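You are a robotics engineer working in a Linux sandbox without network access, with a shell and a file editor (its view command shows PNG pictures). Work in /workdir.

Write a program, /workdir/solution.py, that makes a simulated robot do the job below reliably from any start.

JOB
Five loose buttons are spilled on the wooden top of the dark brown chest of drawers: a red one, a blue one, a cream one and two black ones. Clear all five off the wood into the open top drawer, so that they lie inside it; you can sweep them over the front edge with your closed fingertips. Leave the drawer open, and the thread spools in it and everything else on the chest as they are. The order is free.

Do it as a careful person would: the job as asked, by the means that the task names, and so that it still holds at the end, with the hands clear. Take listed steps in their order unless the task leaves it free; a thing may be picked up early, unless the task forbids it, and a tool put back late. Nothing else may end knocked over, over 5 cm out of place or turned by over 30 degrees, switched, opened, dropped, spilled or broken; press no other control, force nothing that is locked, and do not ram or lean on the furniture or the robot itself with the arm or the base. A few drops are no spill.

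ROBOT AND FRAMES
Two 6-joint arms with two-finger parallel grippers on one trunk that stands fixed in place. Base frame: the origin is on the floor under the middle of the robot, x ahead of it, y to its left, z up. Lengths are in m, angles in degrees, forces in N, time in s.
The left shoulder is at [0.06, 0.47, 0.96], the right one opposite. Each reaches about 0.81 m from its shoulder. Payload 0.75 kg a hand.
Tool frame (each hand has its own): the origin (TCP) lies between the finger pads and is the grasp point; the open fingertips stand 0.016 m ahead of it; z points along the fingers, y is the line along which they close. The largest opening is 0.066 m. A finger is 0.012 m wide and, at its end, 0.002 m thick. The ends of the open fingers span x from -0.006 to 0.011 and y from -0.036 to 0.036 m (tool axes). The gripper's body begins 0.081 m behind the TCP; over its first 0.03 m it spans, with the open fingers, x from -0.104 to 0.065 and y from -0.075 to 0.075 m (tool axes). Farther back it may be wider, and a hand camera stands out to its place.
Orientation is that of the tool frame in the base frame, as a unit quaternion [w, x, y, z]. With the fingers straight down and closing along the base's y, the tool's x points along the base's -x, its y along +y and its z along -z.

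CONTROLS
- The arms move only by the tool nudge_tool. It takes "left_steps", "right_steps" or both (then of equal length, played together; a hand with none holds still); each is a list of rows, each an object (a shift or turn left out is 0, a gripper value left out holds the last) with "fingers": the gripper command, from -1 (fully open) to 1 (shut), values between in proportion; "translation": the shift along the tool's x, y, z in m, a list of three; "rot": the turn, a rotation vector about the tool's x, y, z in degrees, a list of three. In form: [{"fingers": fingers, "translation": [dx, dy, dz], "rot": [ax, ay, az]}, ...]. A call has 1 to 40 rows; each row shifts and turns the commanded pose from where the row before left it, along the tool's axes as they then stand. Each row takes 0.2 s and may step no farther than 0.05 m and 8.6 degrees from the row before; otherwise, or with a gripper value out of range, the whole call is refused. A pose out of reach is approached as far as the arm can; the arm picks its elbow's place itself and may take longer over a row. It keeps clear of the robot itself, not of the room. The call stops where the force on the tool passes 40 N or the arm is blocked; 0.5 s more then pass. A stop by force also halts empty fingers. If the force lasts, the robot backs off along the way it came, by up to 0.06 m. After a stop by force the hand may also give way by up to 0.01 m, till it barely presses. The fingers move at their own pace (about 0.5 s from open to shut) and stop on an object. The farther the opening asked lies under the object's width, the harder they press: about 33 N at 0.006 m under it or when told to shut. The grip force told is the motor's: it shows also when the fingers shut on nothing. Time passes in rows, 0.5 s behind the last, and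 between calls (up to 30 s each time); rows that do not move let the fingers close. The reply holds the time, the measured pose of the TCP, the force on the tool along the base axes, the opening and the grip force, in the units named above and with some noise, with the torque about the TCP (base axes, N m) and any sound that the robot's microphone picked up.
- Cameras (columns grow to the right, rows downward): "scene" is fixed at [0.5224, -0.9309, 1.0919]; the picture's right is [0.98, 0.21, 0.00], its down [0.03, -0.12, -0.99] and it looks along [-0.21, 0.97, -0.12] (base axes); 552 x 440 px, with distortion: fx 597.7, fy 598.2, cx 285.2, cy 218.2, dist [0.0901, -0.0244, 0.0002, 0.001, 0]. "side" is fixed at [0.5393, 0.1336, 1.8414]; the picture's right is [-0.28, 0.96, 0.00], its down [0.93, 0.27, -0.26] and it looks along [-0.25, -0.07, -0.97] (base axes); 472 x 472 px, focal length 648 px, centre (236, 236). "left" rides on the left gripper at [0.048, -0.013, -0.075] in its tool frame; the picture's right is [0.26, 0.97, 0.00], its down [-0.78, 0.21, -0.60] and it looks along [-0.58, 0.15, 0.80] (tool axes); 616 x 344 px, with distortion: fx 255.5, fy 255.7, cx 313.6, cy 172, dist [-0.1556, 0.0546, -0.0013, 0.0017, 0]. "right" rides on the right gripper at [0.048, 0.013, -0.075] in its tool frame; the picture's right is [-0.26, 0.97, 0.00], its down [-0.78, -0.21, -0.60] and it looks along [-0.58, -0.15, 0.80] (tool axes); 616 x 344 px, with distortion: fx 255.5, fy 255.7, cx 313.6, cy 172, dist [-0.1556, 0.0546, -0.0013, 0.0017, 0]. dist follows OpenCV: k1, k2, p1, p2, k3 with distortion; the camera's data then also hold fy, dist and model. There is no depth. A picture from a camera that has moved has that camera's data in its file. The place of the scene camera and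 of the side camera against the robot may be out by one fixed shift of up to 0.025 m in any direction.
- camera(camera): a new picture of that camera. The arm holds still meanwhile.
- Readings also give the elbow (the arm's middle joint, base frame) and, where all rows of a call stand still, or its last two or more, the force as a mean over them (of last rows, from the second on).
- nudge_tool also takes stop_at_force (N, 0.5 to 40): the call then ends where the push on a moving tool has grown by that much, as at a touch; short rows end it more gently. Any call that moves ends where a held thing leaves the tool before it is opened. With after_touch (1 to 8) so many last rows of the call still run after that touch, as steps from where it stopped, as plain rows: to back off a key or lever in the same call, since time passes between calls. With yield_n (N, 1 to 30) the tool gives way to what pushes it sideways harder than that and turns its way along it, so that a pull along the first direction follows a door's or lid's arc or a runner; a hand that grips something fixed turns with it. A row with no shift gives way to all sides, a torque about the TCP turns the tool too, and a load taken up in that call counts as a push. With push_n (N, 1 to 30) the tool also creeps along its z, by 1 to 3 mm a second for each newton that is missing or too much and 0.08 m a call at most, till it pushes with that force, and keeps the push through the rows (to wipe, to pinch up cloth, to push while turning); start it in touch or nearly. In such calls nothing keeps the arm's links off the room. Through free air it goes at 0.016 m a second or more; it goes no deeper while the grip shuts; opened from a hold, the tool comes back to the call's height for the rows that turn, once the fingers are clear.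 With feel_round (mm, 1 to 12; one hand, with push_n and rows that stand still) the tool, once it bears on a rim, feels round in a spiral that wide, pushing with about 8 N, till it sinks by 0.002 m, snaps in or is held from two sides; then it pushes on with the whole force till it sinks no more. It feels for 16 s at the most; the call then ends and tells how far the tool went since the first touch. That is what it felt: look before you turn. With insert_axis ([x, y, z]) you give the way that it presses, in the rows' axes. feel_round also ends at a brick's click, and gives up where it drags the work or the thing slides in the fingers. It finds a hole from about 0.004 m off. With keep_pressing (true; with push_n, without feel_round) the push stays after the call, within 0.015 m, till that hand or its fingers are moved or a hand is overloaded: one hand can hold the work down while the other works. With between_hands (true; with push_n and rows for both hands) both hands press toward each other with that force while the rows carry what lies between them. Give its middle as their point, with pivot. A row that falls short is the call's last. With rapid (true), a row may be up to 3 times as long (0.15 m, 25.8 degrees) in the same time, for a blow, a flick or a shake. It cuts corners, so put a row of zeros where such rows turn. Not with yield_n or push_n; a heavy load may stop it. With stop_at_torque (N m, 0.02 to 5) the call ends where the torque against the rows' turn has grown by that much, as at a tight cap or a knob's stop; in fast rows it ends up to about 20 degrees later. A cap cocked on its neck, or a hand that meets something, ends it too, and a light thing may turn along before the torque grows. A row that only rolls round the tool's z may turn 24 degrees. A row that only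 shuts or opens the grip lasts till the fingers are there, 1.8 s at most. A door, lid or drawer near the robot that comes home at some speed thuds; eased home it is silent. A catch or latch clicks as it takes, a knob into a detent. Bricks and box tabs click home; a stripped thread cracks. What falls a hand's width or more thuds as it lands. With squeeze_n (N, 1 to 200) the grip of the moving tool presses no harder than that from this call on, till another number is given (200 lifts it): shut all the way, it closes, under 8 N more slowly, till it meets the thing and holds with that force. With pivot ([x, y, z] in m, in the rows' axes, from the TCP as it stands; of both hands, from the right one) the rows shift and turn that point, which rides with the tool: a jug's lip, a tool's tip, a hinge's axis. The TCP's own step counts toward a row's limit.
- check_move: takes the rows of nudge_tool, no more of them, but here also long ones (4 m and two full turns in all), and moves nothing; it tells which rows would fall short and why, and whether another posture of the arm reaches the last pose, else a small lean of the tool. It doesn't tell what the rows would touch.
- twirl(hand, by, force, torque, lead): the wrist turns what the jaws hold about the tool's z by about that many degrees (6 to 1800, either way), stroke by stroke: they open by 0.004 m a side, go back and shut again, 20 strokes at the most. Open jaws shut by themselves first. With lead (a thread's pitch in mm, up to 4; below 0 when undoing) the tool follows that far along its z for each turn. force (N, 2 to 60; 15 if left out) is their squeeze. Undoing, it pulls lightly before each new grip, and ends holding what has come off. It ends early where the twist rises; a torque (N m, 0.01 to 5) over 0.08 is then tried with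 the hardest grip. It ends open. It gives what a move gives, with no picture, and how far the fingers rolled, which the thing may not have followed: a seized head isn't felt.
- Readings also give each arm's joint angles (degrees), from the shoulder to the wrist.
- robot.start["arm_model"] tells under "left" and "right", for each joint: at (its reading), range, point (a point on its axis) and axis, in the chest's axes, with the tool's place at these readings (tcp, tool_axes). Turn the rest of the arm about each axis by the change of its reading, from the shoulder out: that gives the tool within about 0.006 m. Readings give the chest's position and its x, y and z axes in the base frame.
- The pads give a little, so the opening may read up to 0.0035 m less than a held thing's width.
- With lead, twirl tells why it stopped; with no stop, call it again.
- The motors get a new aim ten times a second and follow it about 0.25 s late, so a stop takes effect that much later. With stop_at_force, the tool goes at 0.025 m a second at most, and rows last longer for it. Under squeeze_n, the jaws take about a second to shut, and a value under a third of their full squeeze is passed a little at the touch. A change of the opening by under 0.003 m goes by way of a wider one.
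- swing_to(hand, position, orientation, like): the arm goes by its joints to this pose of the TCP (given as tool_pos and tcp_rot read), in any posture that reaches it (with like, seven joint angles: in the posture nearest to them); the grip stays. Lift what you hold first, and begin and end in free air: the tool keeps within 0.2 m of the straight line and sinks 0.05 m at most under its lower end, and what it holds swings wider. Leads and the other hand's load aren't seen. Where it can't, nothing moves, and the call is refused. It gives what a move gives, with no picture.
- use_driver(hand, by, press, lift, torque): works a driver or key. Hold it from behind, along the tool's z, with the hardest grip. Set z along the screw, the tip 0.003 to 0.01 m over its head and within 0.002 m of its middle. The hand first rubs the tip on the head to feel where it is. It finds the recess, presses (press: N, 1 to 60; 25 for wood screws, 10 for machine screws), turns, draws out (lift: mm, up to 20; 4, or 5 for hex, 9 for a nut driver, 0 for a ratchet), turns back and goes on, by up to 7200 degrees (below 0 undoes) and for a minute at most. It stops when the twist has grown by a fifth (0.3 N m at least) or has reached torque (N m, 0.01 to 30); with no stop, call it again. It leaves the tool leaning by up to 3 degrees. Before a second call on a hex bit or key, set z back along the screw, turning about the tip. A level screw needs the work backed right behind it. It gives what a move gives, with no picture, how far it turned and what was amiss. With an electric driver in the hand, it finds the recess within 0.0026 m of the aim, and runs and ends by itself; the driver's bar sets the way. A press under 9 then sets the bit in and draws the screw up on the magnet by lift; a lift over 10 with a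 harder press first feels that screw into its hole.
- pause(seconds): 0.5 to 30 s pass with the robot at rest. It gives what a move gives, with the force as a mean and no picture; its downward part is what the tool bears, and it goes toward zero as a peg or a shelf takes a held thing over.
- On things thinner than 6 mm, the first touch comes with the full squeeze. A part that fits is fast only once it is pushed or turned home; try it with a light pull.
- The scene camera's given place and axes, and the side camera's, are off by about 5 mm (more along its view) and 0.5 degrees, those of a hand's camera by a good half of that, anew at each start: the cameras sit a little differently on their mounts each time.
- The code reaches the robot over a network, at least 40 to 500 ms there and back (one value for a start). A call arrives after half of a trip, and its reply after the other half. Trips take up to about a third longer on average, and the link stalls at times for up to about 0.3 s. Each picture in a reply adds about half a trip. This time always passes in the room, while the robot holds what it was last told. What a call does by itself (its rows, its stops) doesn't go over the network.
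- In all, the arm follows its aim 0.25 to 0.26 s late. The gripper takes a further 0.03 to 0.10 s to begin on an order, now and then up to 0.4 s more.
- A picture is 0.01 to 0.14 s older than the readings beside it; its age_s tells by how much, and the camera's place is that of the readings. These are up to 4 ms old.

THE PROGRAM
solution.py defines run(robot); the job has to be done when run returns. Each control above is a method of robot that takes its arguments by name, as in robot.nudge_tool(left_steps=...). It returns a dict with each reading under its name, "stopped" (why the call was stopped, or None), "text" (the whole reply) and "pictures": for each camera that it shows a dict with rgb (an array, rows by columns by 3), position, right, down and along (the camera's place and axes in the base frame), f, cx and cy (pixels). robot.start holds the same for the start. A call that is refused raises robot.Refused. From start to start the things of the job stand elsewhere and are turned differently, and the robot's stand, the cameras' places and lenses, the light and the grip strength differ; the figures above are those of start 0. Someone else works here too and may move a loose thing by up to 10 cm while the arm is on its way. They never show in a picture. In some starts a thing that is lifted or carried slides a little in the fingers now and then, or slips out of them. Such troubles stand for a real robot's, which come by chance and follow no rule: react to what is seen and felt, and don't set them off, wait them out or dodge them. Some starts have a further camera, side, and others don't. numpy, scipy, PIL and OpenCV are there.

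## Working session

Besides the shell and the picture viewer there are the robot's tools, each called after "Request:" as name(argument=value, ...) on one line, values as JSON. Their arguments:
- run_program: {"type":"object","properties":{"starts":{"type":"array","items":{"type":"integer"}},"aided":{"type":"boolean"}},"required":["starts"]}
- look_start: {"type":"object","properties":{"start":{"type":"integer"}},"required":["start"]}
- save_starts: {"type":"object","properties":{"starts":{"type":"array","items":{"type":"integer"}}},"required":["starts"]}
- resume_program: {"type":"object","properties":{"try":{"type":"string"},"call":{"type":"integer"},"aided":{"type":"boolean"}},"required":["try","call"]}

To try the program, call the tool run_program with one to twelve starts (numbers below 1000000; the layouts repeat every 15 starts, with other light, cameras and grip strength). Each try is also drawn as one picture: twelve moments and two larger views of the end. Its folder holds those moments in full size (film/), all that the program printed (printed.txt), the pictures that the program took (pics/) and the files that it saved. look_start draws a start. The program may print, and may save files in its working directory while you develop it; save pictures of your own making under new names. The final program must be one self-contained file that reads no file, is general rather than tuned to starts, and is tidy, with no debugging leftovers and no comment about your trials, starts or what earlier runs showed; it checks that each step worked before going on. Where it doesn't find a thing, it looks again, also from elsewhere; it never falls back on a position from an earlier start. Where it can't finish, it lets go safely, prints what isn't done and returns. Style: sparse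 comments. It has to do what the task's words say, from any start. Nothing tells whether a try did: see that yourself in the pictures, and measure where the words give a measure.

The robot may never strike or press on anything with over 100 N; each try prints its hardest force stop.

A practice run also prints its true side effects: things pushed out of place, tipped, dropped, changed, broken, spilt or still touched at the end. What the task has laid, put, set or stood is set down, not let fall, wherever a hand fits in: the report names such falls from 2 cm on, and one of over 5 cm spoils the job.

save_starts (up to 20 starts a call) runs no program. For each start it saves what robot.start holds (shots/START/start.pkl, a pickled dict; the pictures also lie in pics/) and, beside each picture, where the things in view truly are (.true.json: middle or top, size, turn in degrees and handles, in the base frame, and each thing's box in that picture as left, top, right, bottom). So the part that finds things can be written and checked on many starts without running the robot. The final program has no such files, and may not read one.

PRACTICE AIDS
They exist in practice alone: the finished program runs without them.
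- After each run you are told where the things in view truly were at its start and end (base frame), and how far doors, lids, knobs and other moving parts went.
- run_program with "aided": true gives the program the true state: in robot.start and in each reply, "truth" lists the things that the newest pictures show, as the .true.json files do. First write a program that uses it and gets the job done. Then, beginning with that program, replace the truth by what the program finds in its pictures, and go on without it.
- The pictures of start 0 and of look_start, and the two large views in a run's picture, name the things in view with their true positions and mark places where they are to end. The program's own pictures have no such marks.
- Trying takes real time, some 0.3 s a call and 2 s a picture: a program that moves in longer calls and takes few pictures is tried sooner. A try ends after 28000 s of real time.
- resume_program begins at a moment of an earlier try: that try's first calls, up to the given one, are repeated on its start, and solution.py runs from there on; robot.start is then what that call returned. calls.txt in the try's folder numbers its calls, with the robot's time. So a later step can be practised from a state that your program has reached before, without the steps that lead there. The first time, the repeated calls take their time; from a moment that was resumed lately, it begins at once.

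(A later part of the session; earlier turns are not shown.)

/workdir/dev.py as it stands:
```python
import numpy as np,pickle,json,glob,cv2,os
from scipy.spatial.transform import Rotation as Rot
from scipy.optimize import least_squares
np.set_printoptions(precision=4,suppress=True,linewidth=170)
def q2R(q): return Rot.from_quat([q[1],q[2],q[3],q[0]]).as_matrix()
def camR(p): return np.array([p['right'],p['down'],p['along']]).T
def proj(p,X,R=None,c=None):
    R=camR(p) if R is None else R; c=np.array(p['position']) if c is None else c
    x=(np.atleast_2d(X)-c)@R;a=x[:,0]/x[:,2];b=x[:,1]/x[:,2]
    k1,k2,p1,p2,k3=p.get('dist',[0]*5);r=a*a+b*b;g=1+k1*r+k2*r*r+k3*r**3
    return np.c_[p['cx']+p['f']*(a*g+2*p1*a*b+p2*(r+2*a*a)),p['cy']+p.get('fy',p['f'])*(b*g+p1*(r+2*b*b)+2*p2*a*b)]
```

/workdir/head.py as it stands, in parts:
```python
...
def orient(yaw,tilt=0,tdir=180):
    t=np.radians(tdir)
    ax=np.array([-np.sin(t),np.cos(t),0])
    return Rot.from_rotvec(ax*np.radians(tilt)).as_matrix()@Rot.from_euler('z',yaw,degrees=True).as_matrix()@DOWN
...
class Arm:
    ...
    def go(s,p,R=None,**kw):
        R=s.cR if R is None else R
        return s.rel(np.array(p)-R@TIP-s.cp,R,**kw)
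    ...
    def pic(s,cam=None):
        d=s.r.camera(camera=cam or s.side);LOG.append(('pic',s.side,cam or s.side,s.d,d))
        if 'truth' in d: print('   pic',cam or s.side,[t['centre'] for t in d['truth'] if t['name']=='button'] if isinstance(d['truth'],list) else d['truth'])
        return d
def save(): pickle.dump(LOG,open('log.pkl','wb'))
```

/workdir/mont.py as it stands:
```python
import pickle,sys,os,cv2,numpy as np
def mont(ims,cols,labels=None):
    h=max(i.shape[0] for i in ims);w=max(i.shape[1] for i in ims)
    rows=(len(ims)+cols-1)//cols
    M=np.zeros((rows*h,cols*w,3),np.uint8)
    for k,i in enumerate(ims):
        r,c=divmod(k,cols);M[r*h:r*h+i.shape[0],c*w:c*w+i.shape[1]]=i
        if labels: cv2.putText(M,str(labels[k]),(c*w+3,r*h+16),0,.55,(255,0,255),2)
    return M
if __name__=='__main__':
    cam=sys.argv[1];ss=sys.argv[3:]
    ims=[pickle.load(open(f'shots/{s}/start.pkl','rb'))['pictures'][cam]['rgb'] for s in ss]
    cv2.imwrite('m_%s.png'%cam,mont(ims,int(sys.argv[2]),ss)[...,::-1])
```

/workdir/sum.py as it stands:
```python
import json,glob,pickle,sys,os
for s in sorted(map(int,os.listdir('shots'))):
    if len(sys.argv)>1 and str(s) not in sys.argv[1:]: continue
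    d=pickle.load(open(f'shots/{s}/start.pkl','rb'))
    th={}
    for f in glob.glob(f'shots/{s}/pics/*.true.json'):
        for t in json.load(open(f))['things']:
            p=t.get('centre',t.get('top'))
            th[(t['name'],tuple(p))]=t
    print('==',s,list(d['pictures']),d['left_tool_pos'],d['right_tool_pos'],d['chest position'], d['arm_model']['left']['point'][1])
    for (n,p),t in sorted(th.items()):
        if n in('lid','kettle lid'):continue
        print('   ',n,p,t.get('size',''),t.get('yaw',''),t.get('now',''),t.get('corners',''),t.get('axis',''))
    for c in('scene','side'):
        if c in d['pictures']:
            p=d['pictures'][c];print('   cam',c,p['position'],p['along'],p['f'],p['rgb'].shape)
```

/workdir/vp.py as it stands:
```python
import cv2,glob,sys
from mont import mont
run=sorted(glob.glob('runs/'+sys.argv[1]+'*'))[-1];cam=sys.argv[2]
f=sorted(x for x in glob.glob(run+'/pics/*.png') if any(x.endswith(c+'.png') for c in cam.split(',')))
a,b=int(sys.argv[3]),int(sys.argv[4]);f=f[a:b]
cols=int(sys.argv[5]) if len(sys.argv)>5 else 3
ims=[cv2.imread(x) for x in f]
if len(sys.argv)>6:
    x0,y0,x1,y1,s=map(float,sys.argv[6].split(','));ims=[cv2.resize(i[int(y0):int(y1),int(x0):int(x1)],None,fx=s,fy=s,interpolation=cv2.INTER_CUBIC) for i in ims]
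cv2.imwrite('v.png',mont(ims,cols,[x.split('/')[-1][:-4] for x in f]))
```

View /workdir/v.png

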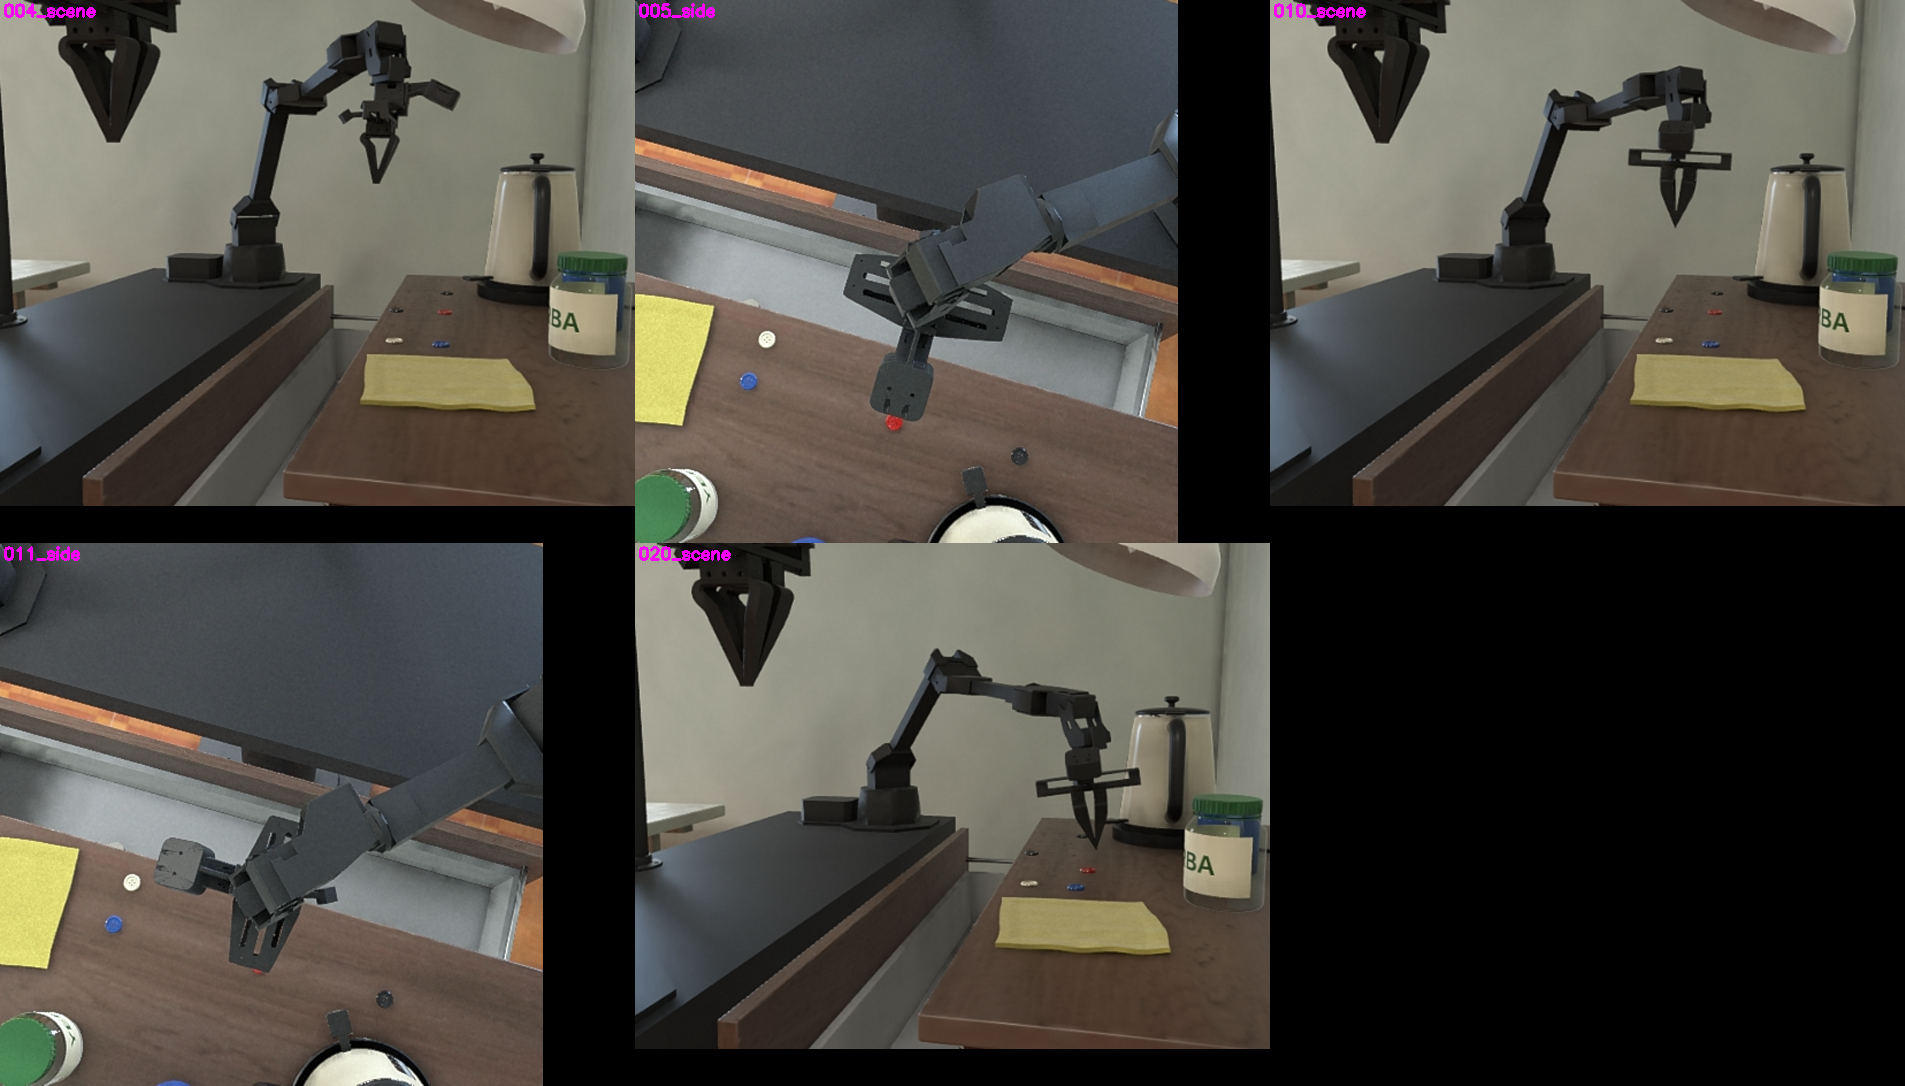

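Request:
save_starts(starts=[20,21,22,23,24,25,26,27,28,29,32,47,62,100,101,102,103,104,105,106])

```text
shots/20: start.pkl, pics/000_scene.true.json, pics/000_right.true.json, pics/000_left.true.json, pics/000_side.true.json
shots/21: start.pkl, pics/000_scene.true.json, pics/000_right.true.json, pics/000_left.true.json, pics/000_side.true.json
shots/22: start.pkl, pics/000_scene.true.json, pics/000_right.true.json, pics/000_left.true.json, pics/000_side.true.json
shots/23: start.pkl, pics/000_scene.true.json, pics/000_right.true.json, pics/000_left.true.json, pics/000_side.true.json
shots/24: start.pkl, pics/000_scene.true.json, pics/000_right.true.json, pics/000_left.true.json, pics/000_side.true.json
shots/25: start.pkl, pics/000_scene.true.json, pics/000_right.true.json, pics/000_left.true.json, pics/000_side.true.json
shots/26: start.pkl, pics/000_scene.true.json, pics/000_right.true.json, pics/000_left.true.json, pics/000_side.true.json
shots/27: start.pkl, pics/000_scene.true.json, pics/000_right.true.json, pics/000_left.true.json, pics/000_side.true.json
shots/28: start.pkl, pics/000_scene.true.json, pics/000_right.true.json, pics/000_left.true.json, pics/000_side.true.json
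shots/29: start.pkl, pics/000_scene.true.json, pics/000_right.true.json, pics/000_left.true.json, pics/000_side.true.json
shots/32: start.pkl, pics/000_scene.true.json, pics/000_right.true.json, pics/000_left.true.json, pics/000_side.true.json
shots/47: start.pkl, pics/000_scene.true.json, pics/000_right.true.json, pics/000_left.true.json, pics/000_side.true.json
start 62: the simulator could not run this start; take another
shots/100: start.pkl, pics/000_scene.true.json, pics/000_right.true.json, pics/000_left.true.json, pics/000_side.true.json
shots/101: start.pkl, pics/000_scene.true.json, pics/000_right.true.json, pics/000_left.true.json, pics/000_side.true.json
shots/102: start.pkl, pics/000_scene.true.json, pics/000_right.true.json, pics/000_left.true.json, pics/000_side.true.json
shots/103: start.pkl, pics/000_scene.true.json, pics/000_right.true.json, pics/000_left.true.json, pics/000_side.true.json
shots/104: start.pkl, pics/000_scene.true.json, pics/000_right.true.json, pics/000_left.true.json, pics/000_side.true.json
shots/105: start.pkl, pics/000_scene.true.json, pics/000_right.true.json, pics/000_left.true.json, pics/000_side.true.json
shots/106: start.pkl, pics/000_scene.true.json, pics/000_right.true.json, pics/000_left.true.json, pics/000_side.true.json
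```

```bash
cd /workdir; cat > e2.py <<'E'
from dev import *
from mont import mont
L=pickle.load(open('runs/003_start0/log.pkl','rb'))
pics=[l for l in L if l[0]=='pic' and l[2] in('scene','side')]
def rect(p,O,a,b,ra,rb,s=.0005):
    A,B=np.meshgrid(np.arange(*ra,s),np.arange(*rb,s))
    X=O+A[...,None]*a+B[...,None]*b
    U=proj(p,X.reshape(-1,3)).reshape(A.shape+(2,)).astype(np.float32)
    im=cv2.remap(p['rgb'],U[...,0],U[...,1],cv2.INTER_CUBIC)[...,::-1].copy()
    im=(255*(im/255.)**.6).astype(np.uint8)
    for v in np.arange(-.3,.31,.02):
        c=(0,0,255) if abs(v)<1e-6 else (0,255,255) if abs(round(v*10)-v*10)<1e-6 else (0,160,0)
        x=int((v-ra[0])/s);y=int((v-rb[0])/s)
        o=im.copy();cv2.line(o,(x,0),(x,9999),c,1);cv2.line(o,(0,y),(9999,y),c,1);im=cv2.addWeighted(o,.5,im,.5,0)
    return im
ims=[]
for l,ax,z0 in((pics[0],(0,2),0),(pics[2],(1,2),0),(pics[1],(1,0),-.11)):
    d=l[3];p=l[4]['pictures'][l[2]];R=q2R(d['left_tcp_rot']);O=np.array(d['left_tool_pos'])+R[:,2]*z0
    ims.append(rect(p,O,R[:,ax[0]],R[:,ax[1]],(-.15,.15),(-.27,.04) if ax[1]==2 else(-.15,.15)))
cv2.imwrite('v.png',mont(ims,3))
E
python3 e2.py; python3 sum.py 32 47 | grep -e == -e button
```

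```text
== 32 ['scene', 'right', 'left', 'side'] [0.263, 0.1223, 1.0862] [0.4224, -0.7605, 1.0107] [0.0, -0.0002, 0.96] [0.06, 0.47, 0.0]
    button (0.399, -0.015, 0.862) [0.022, 0.021, 0.004] 146.0   
    button (0.425, 0.059, 0.862) [0.022, 0.021, 0.004] -177.0   
    button (0.464, 0.016, 0.862) [0.022, 0.021, 0.004] -42.0   
    button (0.476, -0.086, 0.862) [0.022, 0.021, 0.004] 156.0   
    button (0.569, 0.185, 0.862) [0.022, 0.021, 0.004] 32.0   
== 47 ['scene', 'right', 'left', 'side'] [0.3193, 0.1533, 1.0198] [0.2746, -0.0924, 1.0682] [-0.0001, 0.0, 0.9602] [0.06, 0.47, 0.0]
    button (0.399, -0.015, 0.862) [0.022, 0.021, 0.004] 146.0   
    button (0.425, 0.059, 0.862) [0.022, 0.021, 0.004] -177.0   
    button (0.464, 0.016, 0.862) [0.022, 0.021, 0.004] -42.0   
    button (0.476, -0.086, 0.862) [0.022, 0.021, 0.004] 156.0   
    button (0.569, 0.185, 0.862) [0.022, 0.021, 0.004] 32.0   
```

View /workdir/v.png

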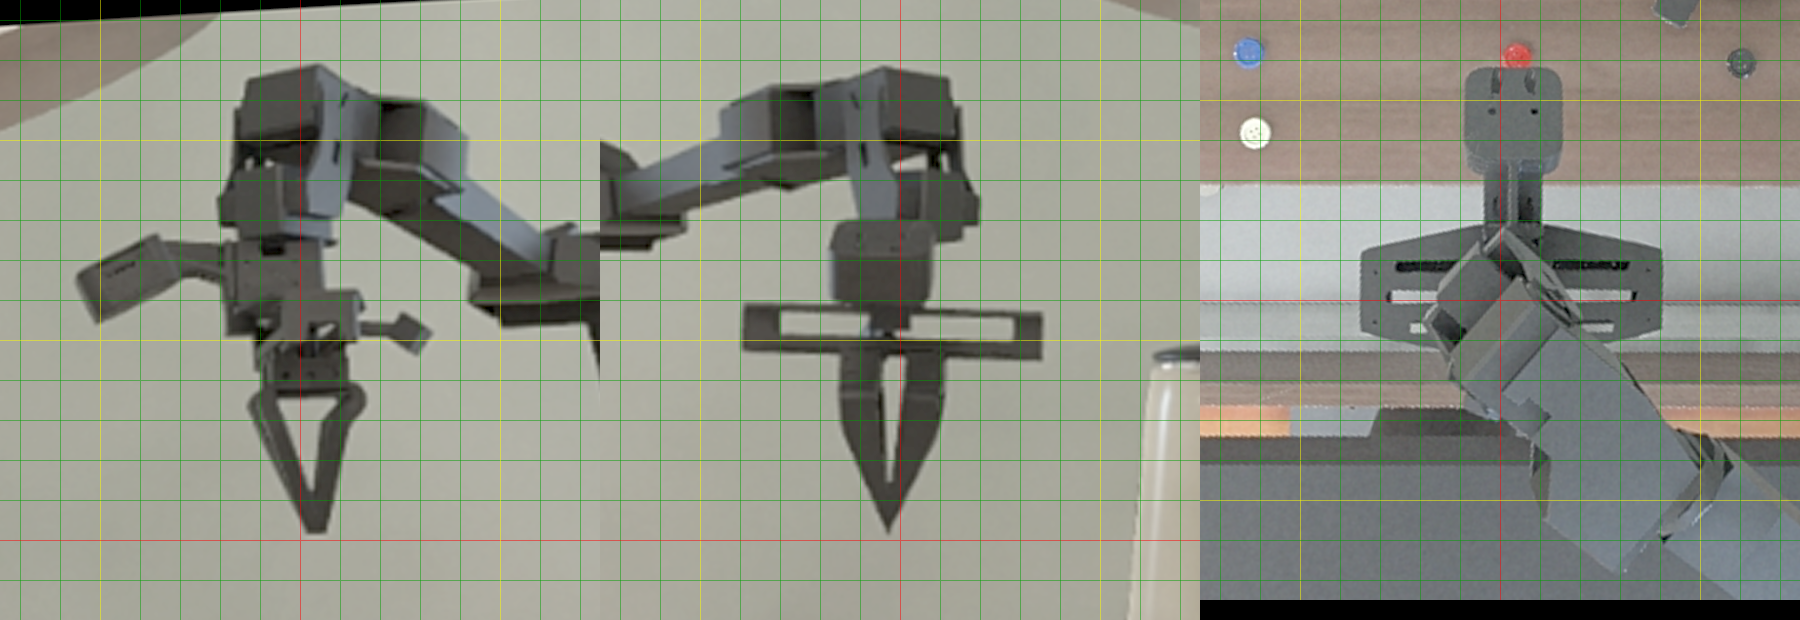

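```bash
cd /workdir; cat head.py - > solution.py <<'E'
def run(robot):
    A={'left':Arm(robot,'left'),'right':Arm(robot,'right')}
    T={t['name']:t for t in robot.start['truth']}
    dx,dy=np.array(T['top chest drawer inside']['top'][:2])-[.427,0]
    for side,sg in(('right',-1),('left',1)):
        a=A[side];a.g=-1
        a.go([.24,.45*sg,1.1],orient(0))
    for side,sg in(('right',-1),('left',1)):
        a=A[side];a.g=-1
        for (x,y,z,yaw,t,td) in [(.3,.25,1.12,0,0,0),(.3,.1,1.12,0,0,0),(.3,-.05,1.1,0,10,130),(.33,.05,1.02,0,0,0),(.36,.1,1.02,0,25,180),(.4,.05,1.1,0,25,180),(.36,.1,1.02,-45,10,180),(.4,.1,1.0,-90,10,180),(.42,.0,1.0,-90,25,140),(.36,.1,1.02,-45,10,180),(.33,.05,1.02,0,0,0),(.36,.1,1.02,45,10,180),(.38,.05,1.02,90,20,180)]:
            a.go([x+dx,y*sg,z],orient(yaw*sg,t,td*sg),hold=2);a.pic()
        a.go([.3,.2*sg,1.1],orient(0))
        a.g=1
        a.go([.24,.45*sg,1.1],orient(0));a.pic()
    save()
E
```

```text
(no output)
```

Request:
run_program(starts=[1,8,11], aided=true)

```text
start 1: the program ran to its end; ended at 69 s after 60 calls; force stops 0; side effects: none; picture: runs/005_start1/film.png
truly, at the start (base frame, m): button middle [0.449, -0.022, 0.862], turned 164.0 degrees; top chest drawer inside top [0.427, 0.05, 0.643], turned -90.0 degrees; button middle [0.474, -0.058, 0.862], turned 13.0 degrees; button middle [0.517, 0.1, 0.862], turned 49.0 degrees; button middle [0.477, 0.0, 0.862], turned -109.0 degrees; button middle [0.478, 0.111, 0.862], turned 128.0 degrees; yellow rag middle [0.493, -0.192, 0.863], its own corners [[0.404, -0.12, 0.863], [0.422, -0.277, 0.863], [0.578, -0.262, 0.866], [0.561, -0.106, 0.863]], 100% lying open; kettle switch middle [0.523, 0.263, 0.898], turned to 0.0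 degrees (shut 0.0, open 14.0); lid middle [0.65, -0.07, 0.974], turned -90.0 degrees; yerba jar middle [0.65, -0.07, 0.919], turned -90.0 degrees; kettle middle [0.62, 0.287, 0.974], turned -90.0 degrees; top chest drawer middle [0.364, 0.05, 0.691], slid to 0.18 (shut 0.0, open 0.343); kettle lid middle [0.621, 0.315, 1.075], turned to -0.0 degrees (shut 0.0, open 82.0); thread spool middle [0.367, -0.12, 0.665], turned -120.0 degrees; mug middle [0.68, 0.082, 0.907], turned -90.0 degrees; kettle base middle [0.62, 0.318, 0.871], turned -90.0 degrees
truly, at the end (base frame, m): button middle [0.449, -0.022, 0.862], turned 164.0 degrees; top chest drawer inside top [0.427, 0.05, 0.643], turned -90.0 degrees; button middle [0.474, -0.058, 0.862], turned 13.0 degrees; button middle [0.517, 0.1, 0.862], turned 49.0 degrees; button middle [0.477, 0.0, 0.862], turned -109.0 degrees; button middle [0.478, 0.111, 0.862], turned 128.0 degrees; kettle switch middle [0.523, 0.263, 0.898], turned to 0.0 degrees (shut 0.0, open 14.0); kettle lid middle [0.621, 0.315, 1.075], turned to -0.0 degrees (shut 0.0, open 82.0); yellow rag middle [0.493, -0.192, 0.863], its own corners [[0.404, -0.12, 0.863], [0.422, -0.277, 0.863], [0.578, -0.262, 0.866], [0.561, -0.106, 0.863]], 100% lying open; kettle middle [0.62, 0.287, 0.974], turned -90.0 degrees
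truly, parts that move: kettle switch turns from 0 (shut) to 14 (open) degrees: 0 at the start, 0 to 0 on the way, 0 at the end; top chest drawer slides from 0 (shut) to 343 (open) mm: 180 at the start, 180 to 180 on the way, 180 at the end; kettle lid turns from 0 (shut) to 82 (open) degrees: -0 at the start, -0 to -0 on the way, -0 at the end
[[0.449, -0.022, 0.862], [0.474, -0.058, 0.862], [0.517, 0.1, 0.862], [0.477, 0.0, 0.862], [0.478, 0.111, 0.862]]
 cmd [0.36 0.1  1.02] tip [0.3631 0.0993 1.0047] dR [1.7 1.3 0.1] F [11.6, -18.8, 4.1] None t 46.4 {}
   pic left [[0.449, -0.022, 0.862], [0.474, -0.058, 0.862], [0.517, 0.1, 0.862], [0.477, 0.0, 0.862], [0.478, 0.111, 0.862]]
 cmd [0.4  0.05 1.1 ] tip [0.4014 0.0509 1.0965] dR [0.2 0.4 0. ] F [-14.9, 24.0, -16.0] None t 48.2 {}
   pic left [[0.449, -0.022, 0.862], [0.474, -0.058, 0.862], [0.517, 0.1, 0.862], [0.477, 0.0, 0.862], [0.478, 0.111, 0.862]]
 cmd [0.36 0.1  1.02] tip [0.3621 0.0992 1.0032] dR [1.8 1.  0.3] F [13.8, -20.4, 6.1] None t 50.5 {}
   pic left [[0.449, -0.022, 0.862], [0.474, -0.058, 0.862], [0.517, 0.1, 0.862], [0.477, 0.0, 0.862], [0.478, 0.111, 0.862]]
 cmd [0.4 0.1 1. ] tip [0.3995 0.1019 0.9975] dR [0.5 0.5 0.3] F [-14.1, 16.5, -6.9] None t 52.8 {}
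   pic left [[0.449, -0.022, 0.862], [0.474, -0.058, 0.862], [0.517, 0.1, 0.862], [0.477, 0.0, 0.862], [0.478, 0.111, 0.862]]
 cmd [0.42 0.   1.  ] tip [0.4213 0.0057 0.9962] dR [0.8 0.7 0.3] F [-13.3, 18.9, -4.8] None t 54.6 {}
   pic left [[0.449, -0.022, 0.862], [0.474, -0.058, 0.862], [0.517, 0.1, 0.862], [0.477, 0.0, 0.862], [0.478, 0.111, 0.862]]
 cmd [0.36 0.1  1.02] tip [0.3633 0.0976 1.0041] dR [1.4 0.8 0. ] F [13.8, -18.9, 3.8] None t 57.1 {}
   pic left [[0.449, -0.022, 0.862], [0.474, -0.058, 0.862], [0.517, 0.1, 0.862], [0.477, 0.0, 0.862], [0.478, 0.111, 0.862]]
 cmd [0.33 0.05 1.02] tip [0.3324 0.0532 1.0189] dR [0.6 0.1 0.3] F [-14.4, 22.6, -10.6] None t 59.5 {}
   pic left [[0.449, -0.022, 0.862], [0.474, -0.058, 0.862], [0.517, 0.1, 0.862], [0.477, 0.0, 0.862], [0.478, 0.111, 0.862]]
 cmd [0.36 0.1  1.02] tip [0.3622 0.0986 1.0051] dR [ 1.6  1.4 -0.1] F [12.6, -20.4, 6.2] None t 61.8 {}
   pic left [[0.449, -0.022, 0.862], [0.474, -0.058, 0.862], [0.517, 0.1, 0.862], [0.477, 0.0, 0.862], [0.478, 0.111, 0.862]]
 cmd [0.38 0.05 1.02] tip [0.3807 0.0532 1.0181] dR [0.5 0.6 0.2] F [-8.7, 13.5, -3.4] None t 64.2 {}
   pic left [[0.449, -0.022, 0.862], [0.474, -0.058, 0.862], [0.517, 0.1, 0.862], [0.477, 0.0, 0.862], [0.478, 0.111, 0.862]]
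 cmd [0.3 0.2 1.1] tip [0.3051 0.1974 1.0916] dR [1.  1.  0.3] F [9.0, -10.0, 3.6] None t 67.3 {}
 cmd [0.24 0.45 1.1 ] tip [0.2444 0.4466 1.0991] dR [-0.1  0.5 -0.1] F [10.0, -0.9, 7.6] None t 69.3 {}
   pic left [[0.449, -0.022, 0.862], [0.474, -0.058, 0.862], [0.517, 0.1, 0.862], [0.477, 0.0, 0.862], [0.478, 0.111, 0.862]]

start 8: the program ran to its end; ended at 66 s after 60 calls; force stops 0; side effects: none; picture: runs/005_start8/film.png
truly, at the start (base frame, m): button middle [0.431, 0.084, 0.862], turned 26.0 degrees; top chest drawer inside top [0.427, 0.1, 0.643], turned -90.0 degrees; button middle [0.496, -0.02, 0.862], turned -26.0 degrees; button middle [0.536, 0.186, 0.862], turned 25.0 degrees; button middle [0.587, 0.124, 0.862], turned 79.0 degrees; button middle [0.425, 0.219, 0.862], turned -58.0 degrees; kettle switch middle [0.524, 0.312, 0.898], turned to 0.0 degrees (shut 0.0, open 14.0); kettle lid middle [0.621, 0.364, 1.075], turned to -0.0 degrees (shut 0.0, open 82.0); yellow rag middle [0.493, -0.142, 0.863], its own corners [[0.404, -0.07, 0.863], [0.422, -0.227, 0.863], [0.578, -0.212, 0.866], [0.561, -0.056, 0.863]], 100% lying open; kettle middle [0.62, 0.336, 0.974], turned -90.0 degrees; lid middle [0.65, -0.02, 0.974], turned -90.0 degrees; kettle base middle [0.62, 0.368, 0.871], turned -90.0 degrees; yerba jar middle [0.65, -0.02, 0.919], turned -90.0 degrees; mug middle [0.68, 0.132, 0.907], turned -90.0 degrees; top chest drawer middle [0.364, 0.1, 0.691], slid to 0.18 (shut 0.0, open 0.343); thread spool middle [0.367, -0.07, 0.665], turned -120.0 degrees
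truly, at the end (base frame, m): button middle [0.431, 0.084, 0.862], turned 26.0 degrees; top chest drawer inside top [0.427, 0.1, 0.643], turned -90.0 degrees; button middle [0.496, -0.02, 0.862], turned -26.0 degrees; button middle [0.536, 0.186, 0.862], turned 25.0 degrees; button middle [0.587, 0.124, 0.862], turned 79.0 degrees; button middle [0.425, 0.219, 0.862], turned -58.0 degrees; kettle switch middle [0.524, 0.312, 0.898], turned to 0.0 degrees (shut 0.0, open 14.0); kettle lid middle [0.621, 0.364, 1.075], turned to -0.0 degrees (shut 0.0, open 82.0); kettle middle [0.62, 0.336, 0.974], turned -90.0 degrees
truly, parts that move: kettle switch turns from 0 (shut) to 14 (open) degrees: 0 at the start, 0 to 0 on the way, 0 at the end; kettle lid turns from 0 (shut) to 82 (open) degrees: -0 at the start, -0 to -0 on the way, -0 at the end; top chest drawer slides from 0 (shut) to 343 (open) mm: 180 at the start, 180 to 180 on the way, 180 at the end
36, 0.186, 0.862], [0.587, 0.124, 0.862], [0.425, 0.219, 0.862]]
 cmd [0.36 0.1  1.02] tip [0.3623 0.0955 1.0038] dR [ 1.6  1.3 -0.2] F [11.5, -19.1, 4.1] None t 43.7 {}
   pic left [[0.431, 0.084, 0.862], [0.496, -0.02, 0.862], [0.536, 0.186, 0.862], [0.587, 0.124, 0.862], [0.425, 0.219, 0.862]]
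 cmd [0.4  0.05 1.1 ] tip [0.3991 0.0452 1.098 ] dR [ 0.1  0.2 -0.3] F [-17.1, 27.5, -18.0] None t 45.4 {}
   pic left [[0.431, 0.084, 0.862], [0.496, -0.02, 0.862], [0.536, 0.186, 0.862], [0.587, 0.124, 0.862], [0.425, 0.219, 0.862]]
 cmd [0.36 0.1  1.02] tip [0.3603 0.0945 1.0022] dR [ 1.6  1.2 -0.2] F [14.4, -21.8, 6.8] None t 47.6 {}
   pic left [[0.431, 0.084, 0.862], [0.496, -0.02, 0.862], [0.536, 0.186, 0.862], [0.587, 0.124, 0.862], [0.425, 0.219, 0.862]]
 cmd [0.4 0.1 1. ] tip [0.3993 0.0972 0.9969] dR [ 0.3  0.3 -0.4] F [-15.6, 17.4, -7.9] None t 49.8 {}
   pic left [[0.431, 0.084, 0.862], [0.496, -0.02, 0.862], [0.536, 0.186, 0.862], [0.587, 0.124, 0.862], [0.425, 0.219, 0.862]]
 cmd [0.42 0.   1.  ] tip [0.4205 0.0013 0.996 ] dR [ 0.7  0.4 -0.5] F [-14.3, 21.2, -7.3] None t 51.5 {}
   pic left [[0.431, 0.084, 0.862], [0.496, -0.02, 0.862], [0.536, 0.186, 0.862], [0.587, 0.124, 0.862], [0.425, 0.219, 0.862]]
 cmd [0.36 0.1  1.02] tip [0.363  0.0932 1.0038] dR [ 1.5  1.  -0.8] F [13.9, -19.3, 5.0] None t 53.7 {}
   pic left [[0.431, 0.084, 0.862], [0.496, -0.02, 0.862], [0.536, 0.186, 0.862], [0.587, 0.124, 0.862], [0.425, 0.219, 0.862]]
 cmd [0.33 0.05 1.02] tip [0.3316 0.0489 1.0181] dR [ 0.3  0.1 -0.3] F [-12.7, 21.4, -10.4] None t 56.0 {}
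   pic left [[0.431, 0.084, 0.862], [0.496, -0.02, 0.862], [0.536, 0.186, 0.862], [0.587, 0.124, 0.862], [0.425, 0.219, 0.862]]
 cmd [0.36 0.1  1.02] tip [0.3621 0.0927 1.005 ] dR [ 1.4  1.1 -0.7] F [13.9, -21.9, 6.8] None t 58.2 {}
   pic left [[0.431, 0.084, 0.862], [0.496, -0.02, 0.862], [0.536, 0.186, 0.862], [0.587, 0.124, 0.862], [0.425, 0.219, 0.862]]
 cmd [0.38 0.05 1.02] tip [0.381  0.0488 1.0177] dR [ 0.2  0.4 -0.5] F [-12.6, 21.6, -8.9] None t 60.4 {}
   pic left [[0.431, 0.084, 0.862], [0.496, -0.02, 0.862], [0.536, 0.186, 0.862], [0.587, 0.124, 0.862], [0.425, 0.219, 0.862]]
 cmd [0.3 0.2 1.1] tip [0.305  0.1917 1.09  ] dR [ 0.6  0.6 -0.1] F [12.6, -15.3, 8.5] None t 63.5 {}
 cmd [0.24 0.45 1.1 ] tip [0.2464 0.4452 1.0988] dR [-0.2  0.2 -0.6] F [11.5, -2.4, 8.0] None t 65.4 {}
   pic left [[0.431, 0.084, 0.862], [0.496, -0.02, 0.862], [0.536, 0.186, 0.862], [0.587, 0.124, 0.862], [0.425, 0.219, 0.862]]

start 11: the program ran to its end; ended at 80 s after 60 calls; force stops 0; side effects: none; picture: runs/005_start11/film.png
truly, at the start (base frame, m): button middle [0.495, 0.019, 0.862], turned -150.0 degrees; top chest drawer inside top [0.427, 0.1, 0.643], turned -90.0 degrees; button middle [0.419, -0.021, 0.862], turned -40.0 degrees; button middle [0.451, 0.184, 0.862], turned -173.0 degrees; button middle [0.608, 0.134, 0.862], turned -79.0 degrees; button middle [0.503, 0.323, 0.862], turned 42.0 degrees; yellow rag middle [0.493, -0.142, 0.863], its own corners [[0.404, -0.07, 0.863], [0.422, -0.227, 0.863], [0.578, -0.212, 0.866], [0.561, -0.056, 0.863]], 100% lying open; lid middle [0.65, -0.02, 0.974], turned -90.0 degrees; kettle switch middle [0.523, 0.313, 0.898], turned to 0.0 degrees (shut 0.0, open 14.0); kettle lid middle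 [0.621, 0.365, 1.075], turned to -0.0 degrees (shut 0.0, open 82.0); yerba jar middle [0.65, -0.02, 0.919], turned -90.0 degrees; kettle middle [0.62, 0.337, 0.974], turned -90.0 degrees; thread spool middle [0.367, -0.07, 0.665], turned -120.0 degrees; top chest drawer middle [0.364, 0.1, 0.691], slid to 0.18 (shut 0.0, open 0.343); thread spool middle [0.457, 0.04, 0.665], turned 78.0 degrees; mug middle [0.68, 0.132, 0.907], turned -90.0 degrees
truly, at the end (base frame, m): button middle [0.495, 0.019, 0.862], turned -150.0 degrees; top chest drawer inside top [0.427, 0.1, 0.643], turned -90.0 degrees; button middle [0.419, -0.021, 0.862], turned -40.0 degrees; button middle [0.451, 0.184, 0.862], turned -173.0 degrees; button middle [0.608, 0.134, 0.862], turned -79.0 degrees; button middle [0.503, 0.323, 0.862], turned 42.0 degrees; kettle switch middle [0.523, 0.313, 0.898], turned to 0.0 degrees (shut 0.0, open 14.0); kettle lid middle [0.621, 0.365, 1.075], turned to -0.0 degrees (shut 0.0, open 82.0); kettle middle [0.62, 0.337, 0.974], turned -90.0 degrees
truly, parts that move: kettle switch turns from 0 (shut) to 14 (open) degrees: 0 at the start, 0 to 0 on the way, 0 at the end; kettle lid turns from 0 (shut) to 82 (open) degrees: -0 at the start, -0 to -0 on the way, -0 at the end; top chest drawer slides from 0 (shut) to 343 (open) mm: 180 at the start, 180 to 180 on the way, 180 at the end
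 0.862], [0.451, 0.184, 0.862], [0.608, 0.134, 0.862], [0.503, 0.323, 0.862]]
 cmd [0.36 0.1  1.02] tip [0.3595 0.099  1.0071] dR [1.5 1.  0.2] F [10.2, -17.5, 4.7] None t 53.3 {}
   pic left [[0.495, 0.019, 0.862], [0.419, -0.021, 0.862], [0.451, 0.184, 0.862], [0.608, 0.134, 0.862], [0.503, 0.323, 0.862]]
 cmd [0.4  0.05 1.1 ] tip [0.397  0.0482 1.0976] dR [-0.   0.   0.2] F [-15.1, 23.5, -15.1] None t 55.4 {}
   pic left [[0.495, 0.019, 0.862], [0.419, -0.021, 0.862], [0.451, 0.184, 0.862], [0.608, 0.134, 0.862], [0.503, 0.323, 0.862]]
 cmd [0.36 0.1  1.02] tip [0.3614 0.0975 1.0075] dR [1.3 0.9 0.4] F [9.9, -17.1, 3.9] None t 58.2 {}
   pic left [[0.495, 0.019, 0.862], [0.419, -0.021, 0.862], [0.451, 0.184, 0.862], [0.608, 0.134, 0.862], [0.503, 0.323, 0.862]]
 cmd [0.4 0.1 1. ] tip [0.3974 0.1027 0.9975] dR [0.4 0.3 0.1] F [-12.2, 14.3, -5.3] None t 61.0 {}
   pic left [[0.495, 0.019, 0.862], [0.419, -0.021, 0.862], [0.451, 0.184, 0.862], [0.608, 0.134, 0.862], [0.503, 0.323, 0.862]]
 cmd [0.42 0.   1.  ] tip [0.4185 0.0044 0.9968] dR [0.8 0.3 0.3] F [-11.9, 18.6, -4.7] None t 63.1 {}
   pic left [[0.495, 0.019, 0.862], [0.419, -0.021, 0.862], [0.451, 0.184, 0.862], [0.608, 0.134, 0.862], [0.503, 0.323, 0.862]]
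 cmd [0.36 0.1  1.02] tip [0.36   0.0966 1.0054] dR [ 1.1  0.5 -0.4] F [11.9, -17.6, 3.6] None t 65.8 {}
   pic left [[0.495, 0.019, 0.862], [0.419, -0.021, 0.862], [0.451, 0.184, 0.862], [0.608, 0.134, 0.862], [0.503, 0.323, 0.862]]
 cmd [0.33 0.05 1.02] tip [0.3325 0.0514 1.0174] dR [ 0.3 -0.1  0.3] F [-11.5, 20.3, -10.2] None t 68.6 {}
   pic left [[0.495, 0.019, 0.862], [0.419, -0.021, 0.862], [0.451, 0.184, 0.862], [0.608, 0.134, 0.862], [0.503, 0.323, 0.862]]
 cmd [0.36 0.1  1.02] tip [0.3589 0.0982 1.0052] dR [ 1.1  1.1 -0.1] F [12.2, -18.4, 6.1] None t 71.2 {}
   pic left [[0.495, 0.019, 0.862], [0.419, -0.021, 0.862], [0.451, 0.184, 0.862], [0.608, 0.134, 0.862], [0.503, 0.323, 0.862]]
 cmd [0.38 0.05 1.02] tip [0.3808 0.0516 1.019 ] dR [0.4 0.  0.2] F [-9.1, 16.3, -5.8] None t 74.2 {}
   pic left [[0.495, 0.019, 0.862], [0.419, -0.021, 0.862], [0.451, 0.184, 0.862], [0.608, 0.134, 0.862], [0.503, 0.323, 0.862]]
 cmd [0.3 0.2 1.1] tip [0.3013 0.1954 1.0903] dR [0.8 0.6 0.5] F [7.6, -9.9, 2.9] None t 77.7 {}
 cmd [0.24 0.45 1.1 ] tip [0.2427 0.4491 1.0964] dR [-0.3  0.1 -0.1] F [8.4, -1.4, 5.7] None t 79.8 {}
   pic left [[0.495, 0.019, 0.862], [0.419, -0.021, 0.862], [0.451, 0.184, 0.862], [0.608, 0.134, 0.862], [0.503, 0.323, 0.862]]
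```

```bash
cd /workdir; cat > e3.py <<'E'
from dev import *
import sys
for run in sorted(glob.glob('runs/005_*')):
    L=pickle.load(open(run+'/log.pkl','rb'));print(run)
    for l in L:
        if l[0]!='pic':continue
        cam=l[1];d=l[3];p=l[4]['pictures'][cam];T=l[4]['truth']
        if l is [x for x in L if x[0]=='pic'][0] and run.endswith('t1'): print(T[0])
        break
E
python3 e3.py; ls runs/005_start1/pics | head -20; python3 vp.py 005_start11 left 1 13 3
```

```text
runs/005_start1
{'name': 'button', 'centre': [0.449, -0.022, 0.862], 'size': [0.022, 0.021, 0.004], 'yaw': 164.0, 'tilt': 0, 'foot_top_z': [0.86, 0.864]}
runs/005_start11
runs/005_start8
000_left.json
000_left.png
000_right.json
000_right.png
000_scene.json
000_scene.png
000_side.json
000_side.png
005_right.json
005_right.png
007_right.json
007_right.png
010_right.json
010_right.png
012_right.json
012_right.png
014_right.json
014_right.png
017_right.json
017_right.png
```

View /workdir/v.png

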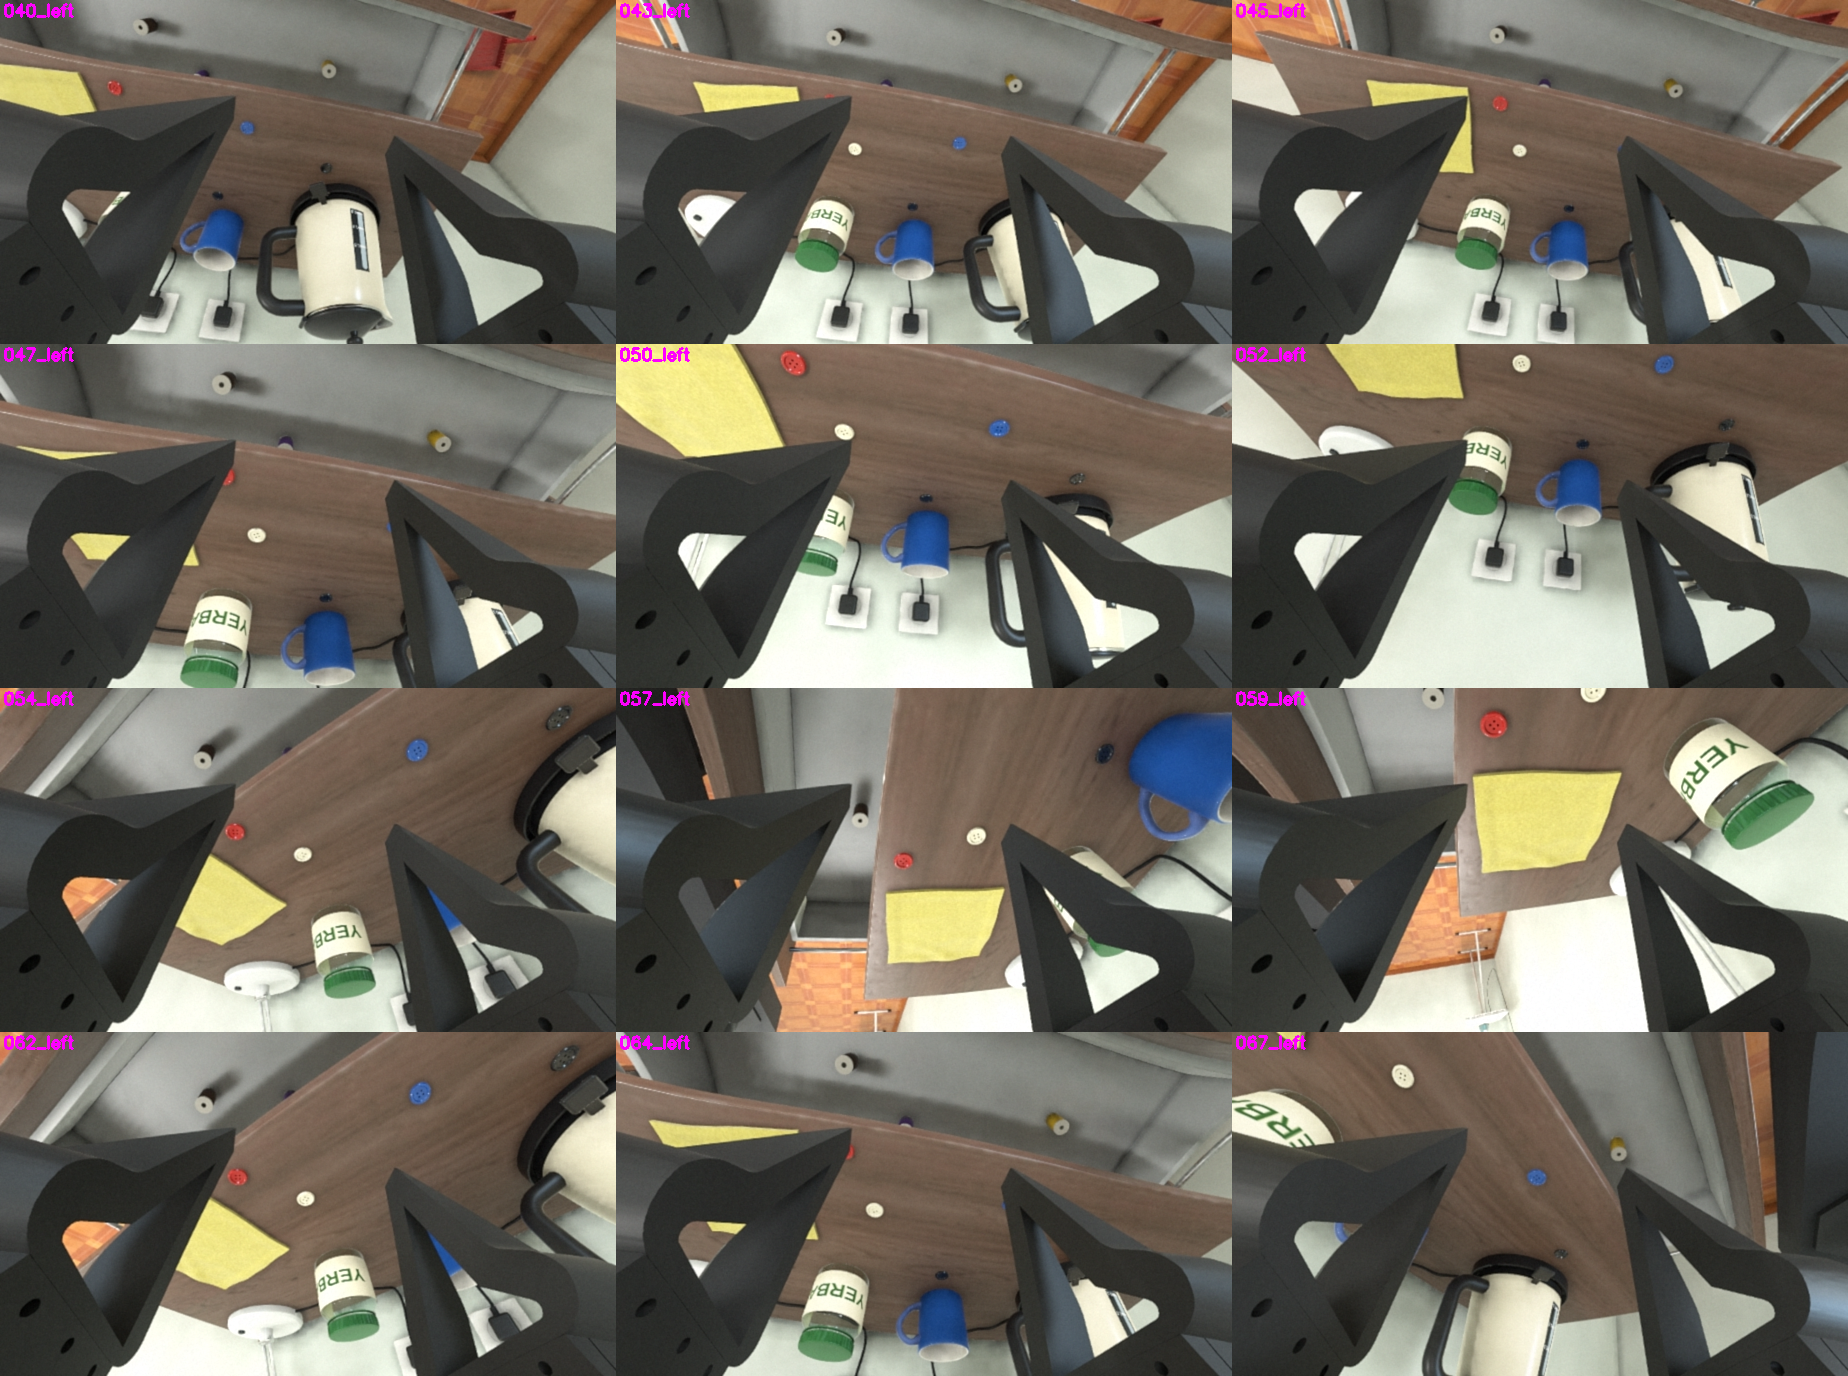

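```bash
cd /workdir; cat > e4.py <<'E'
from dev import *
from mont import mont
fs=['runs/005_start11/pics/043_left.png','runs/003_start0/pics/031_left.png','runs/003_start0/pics/007_left.png',sorted(glob.glob('runs/005_start8/pics/*left.png'))[2],sorted(glob.glob('runs/005_start1/pics/*right.png'))[2]]
ims=[]
for f in fs:
    im=cv2.imread(f);g=cv2.GaussianBlur(im.astype(np.float32),(0,0),.8)+6
    l=np.log(g);a=l[...,2]-l[...,1];b=l[...,2]-l[...,0]
    cm=lambda v,lo,hi:cv2.applyColorMap(np.clip((v-lo)/(hi-lo)*255,0,255).astype(np.uint8),cv2.COLORMAP_TURBO)
    ims+=[im,cm(a,-.2,.5),cm(b,-.3,.7)]
cv2.imwrite('v.png',mont(ims,3))
E
python3 e4.py
```

```text
(no output)
```

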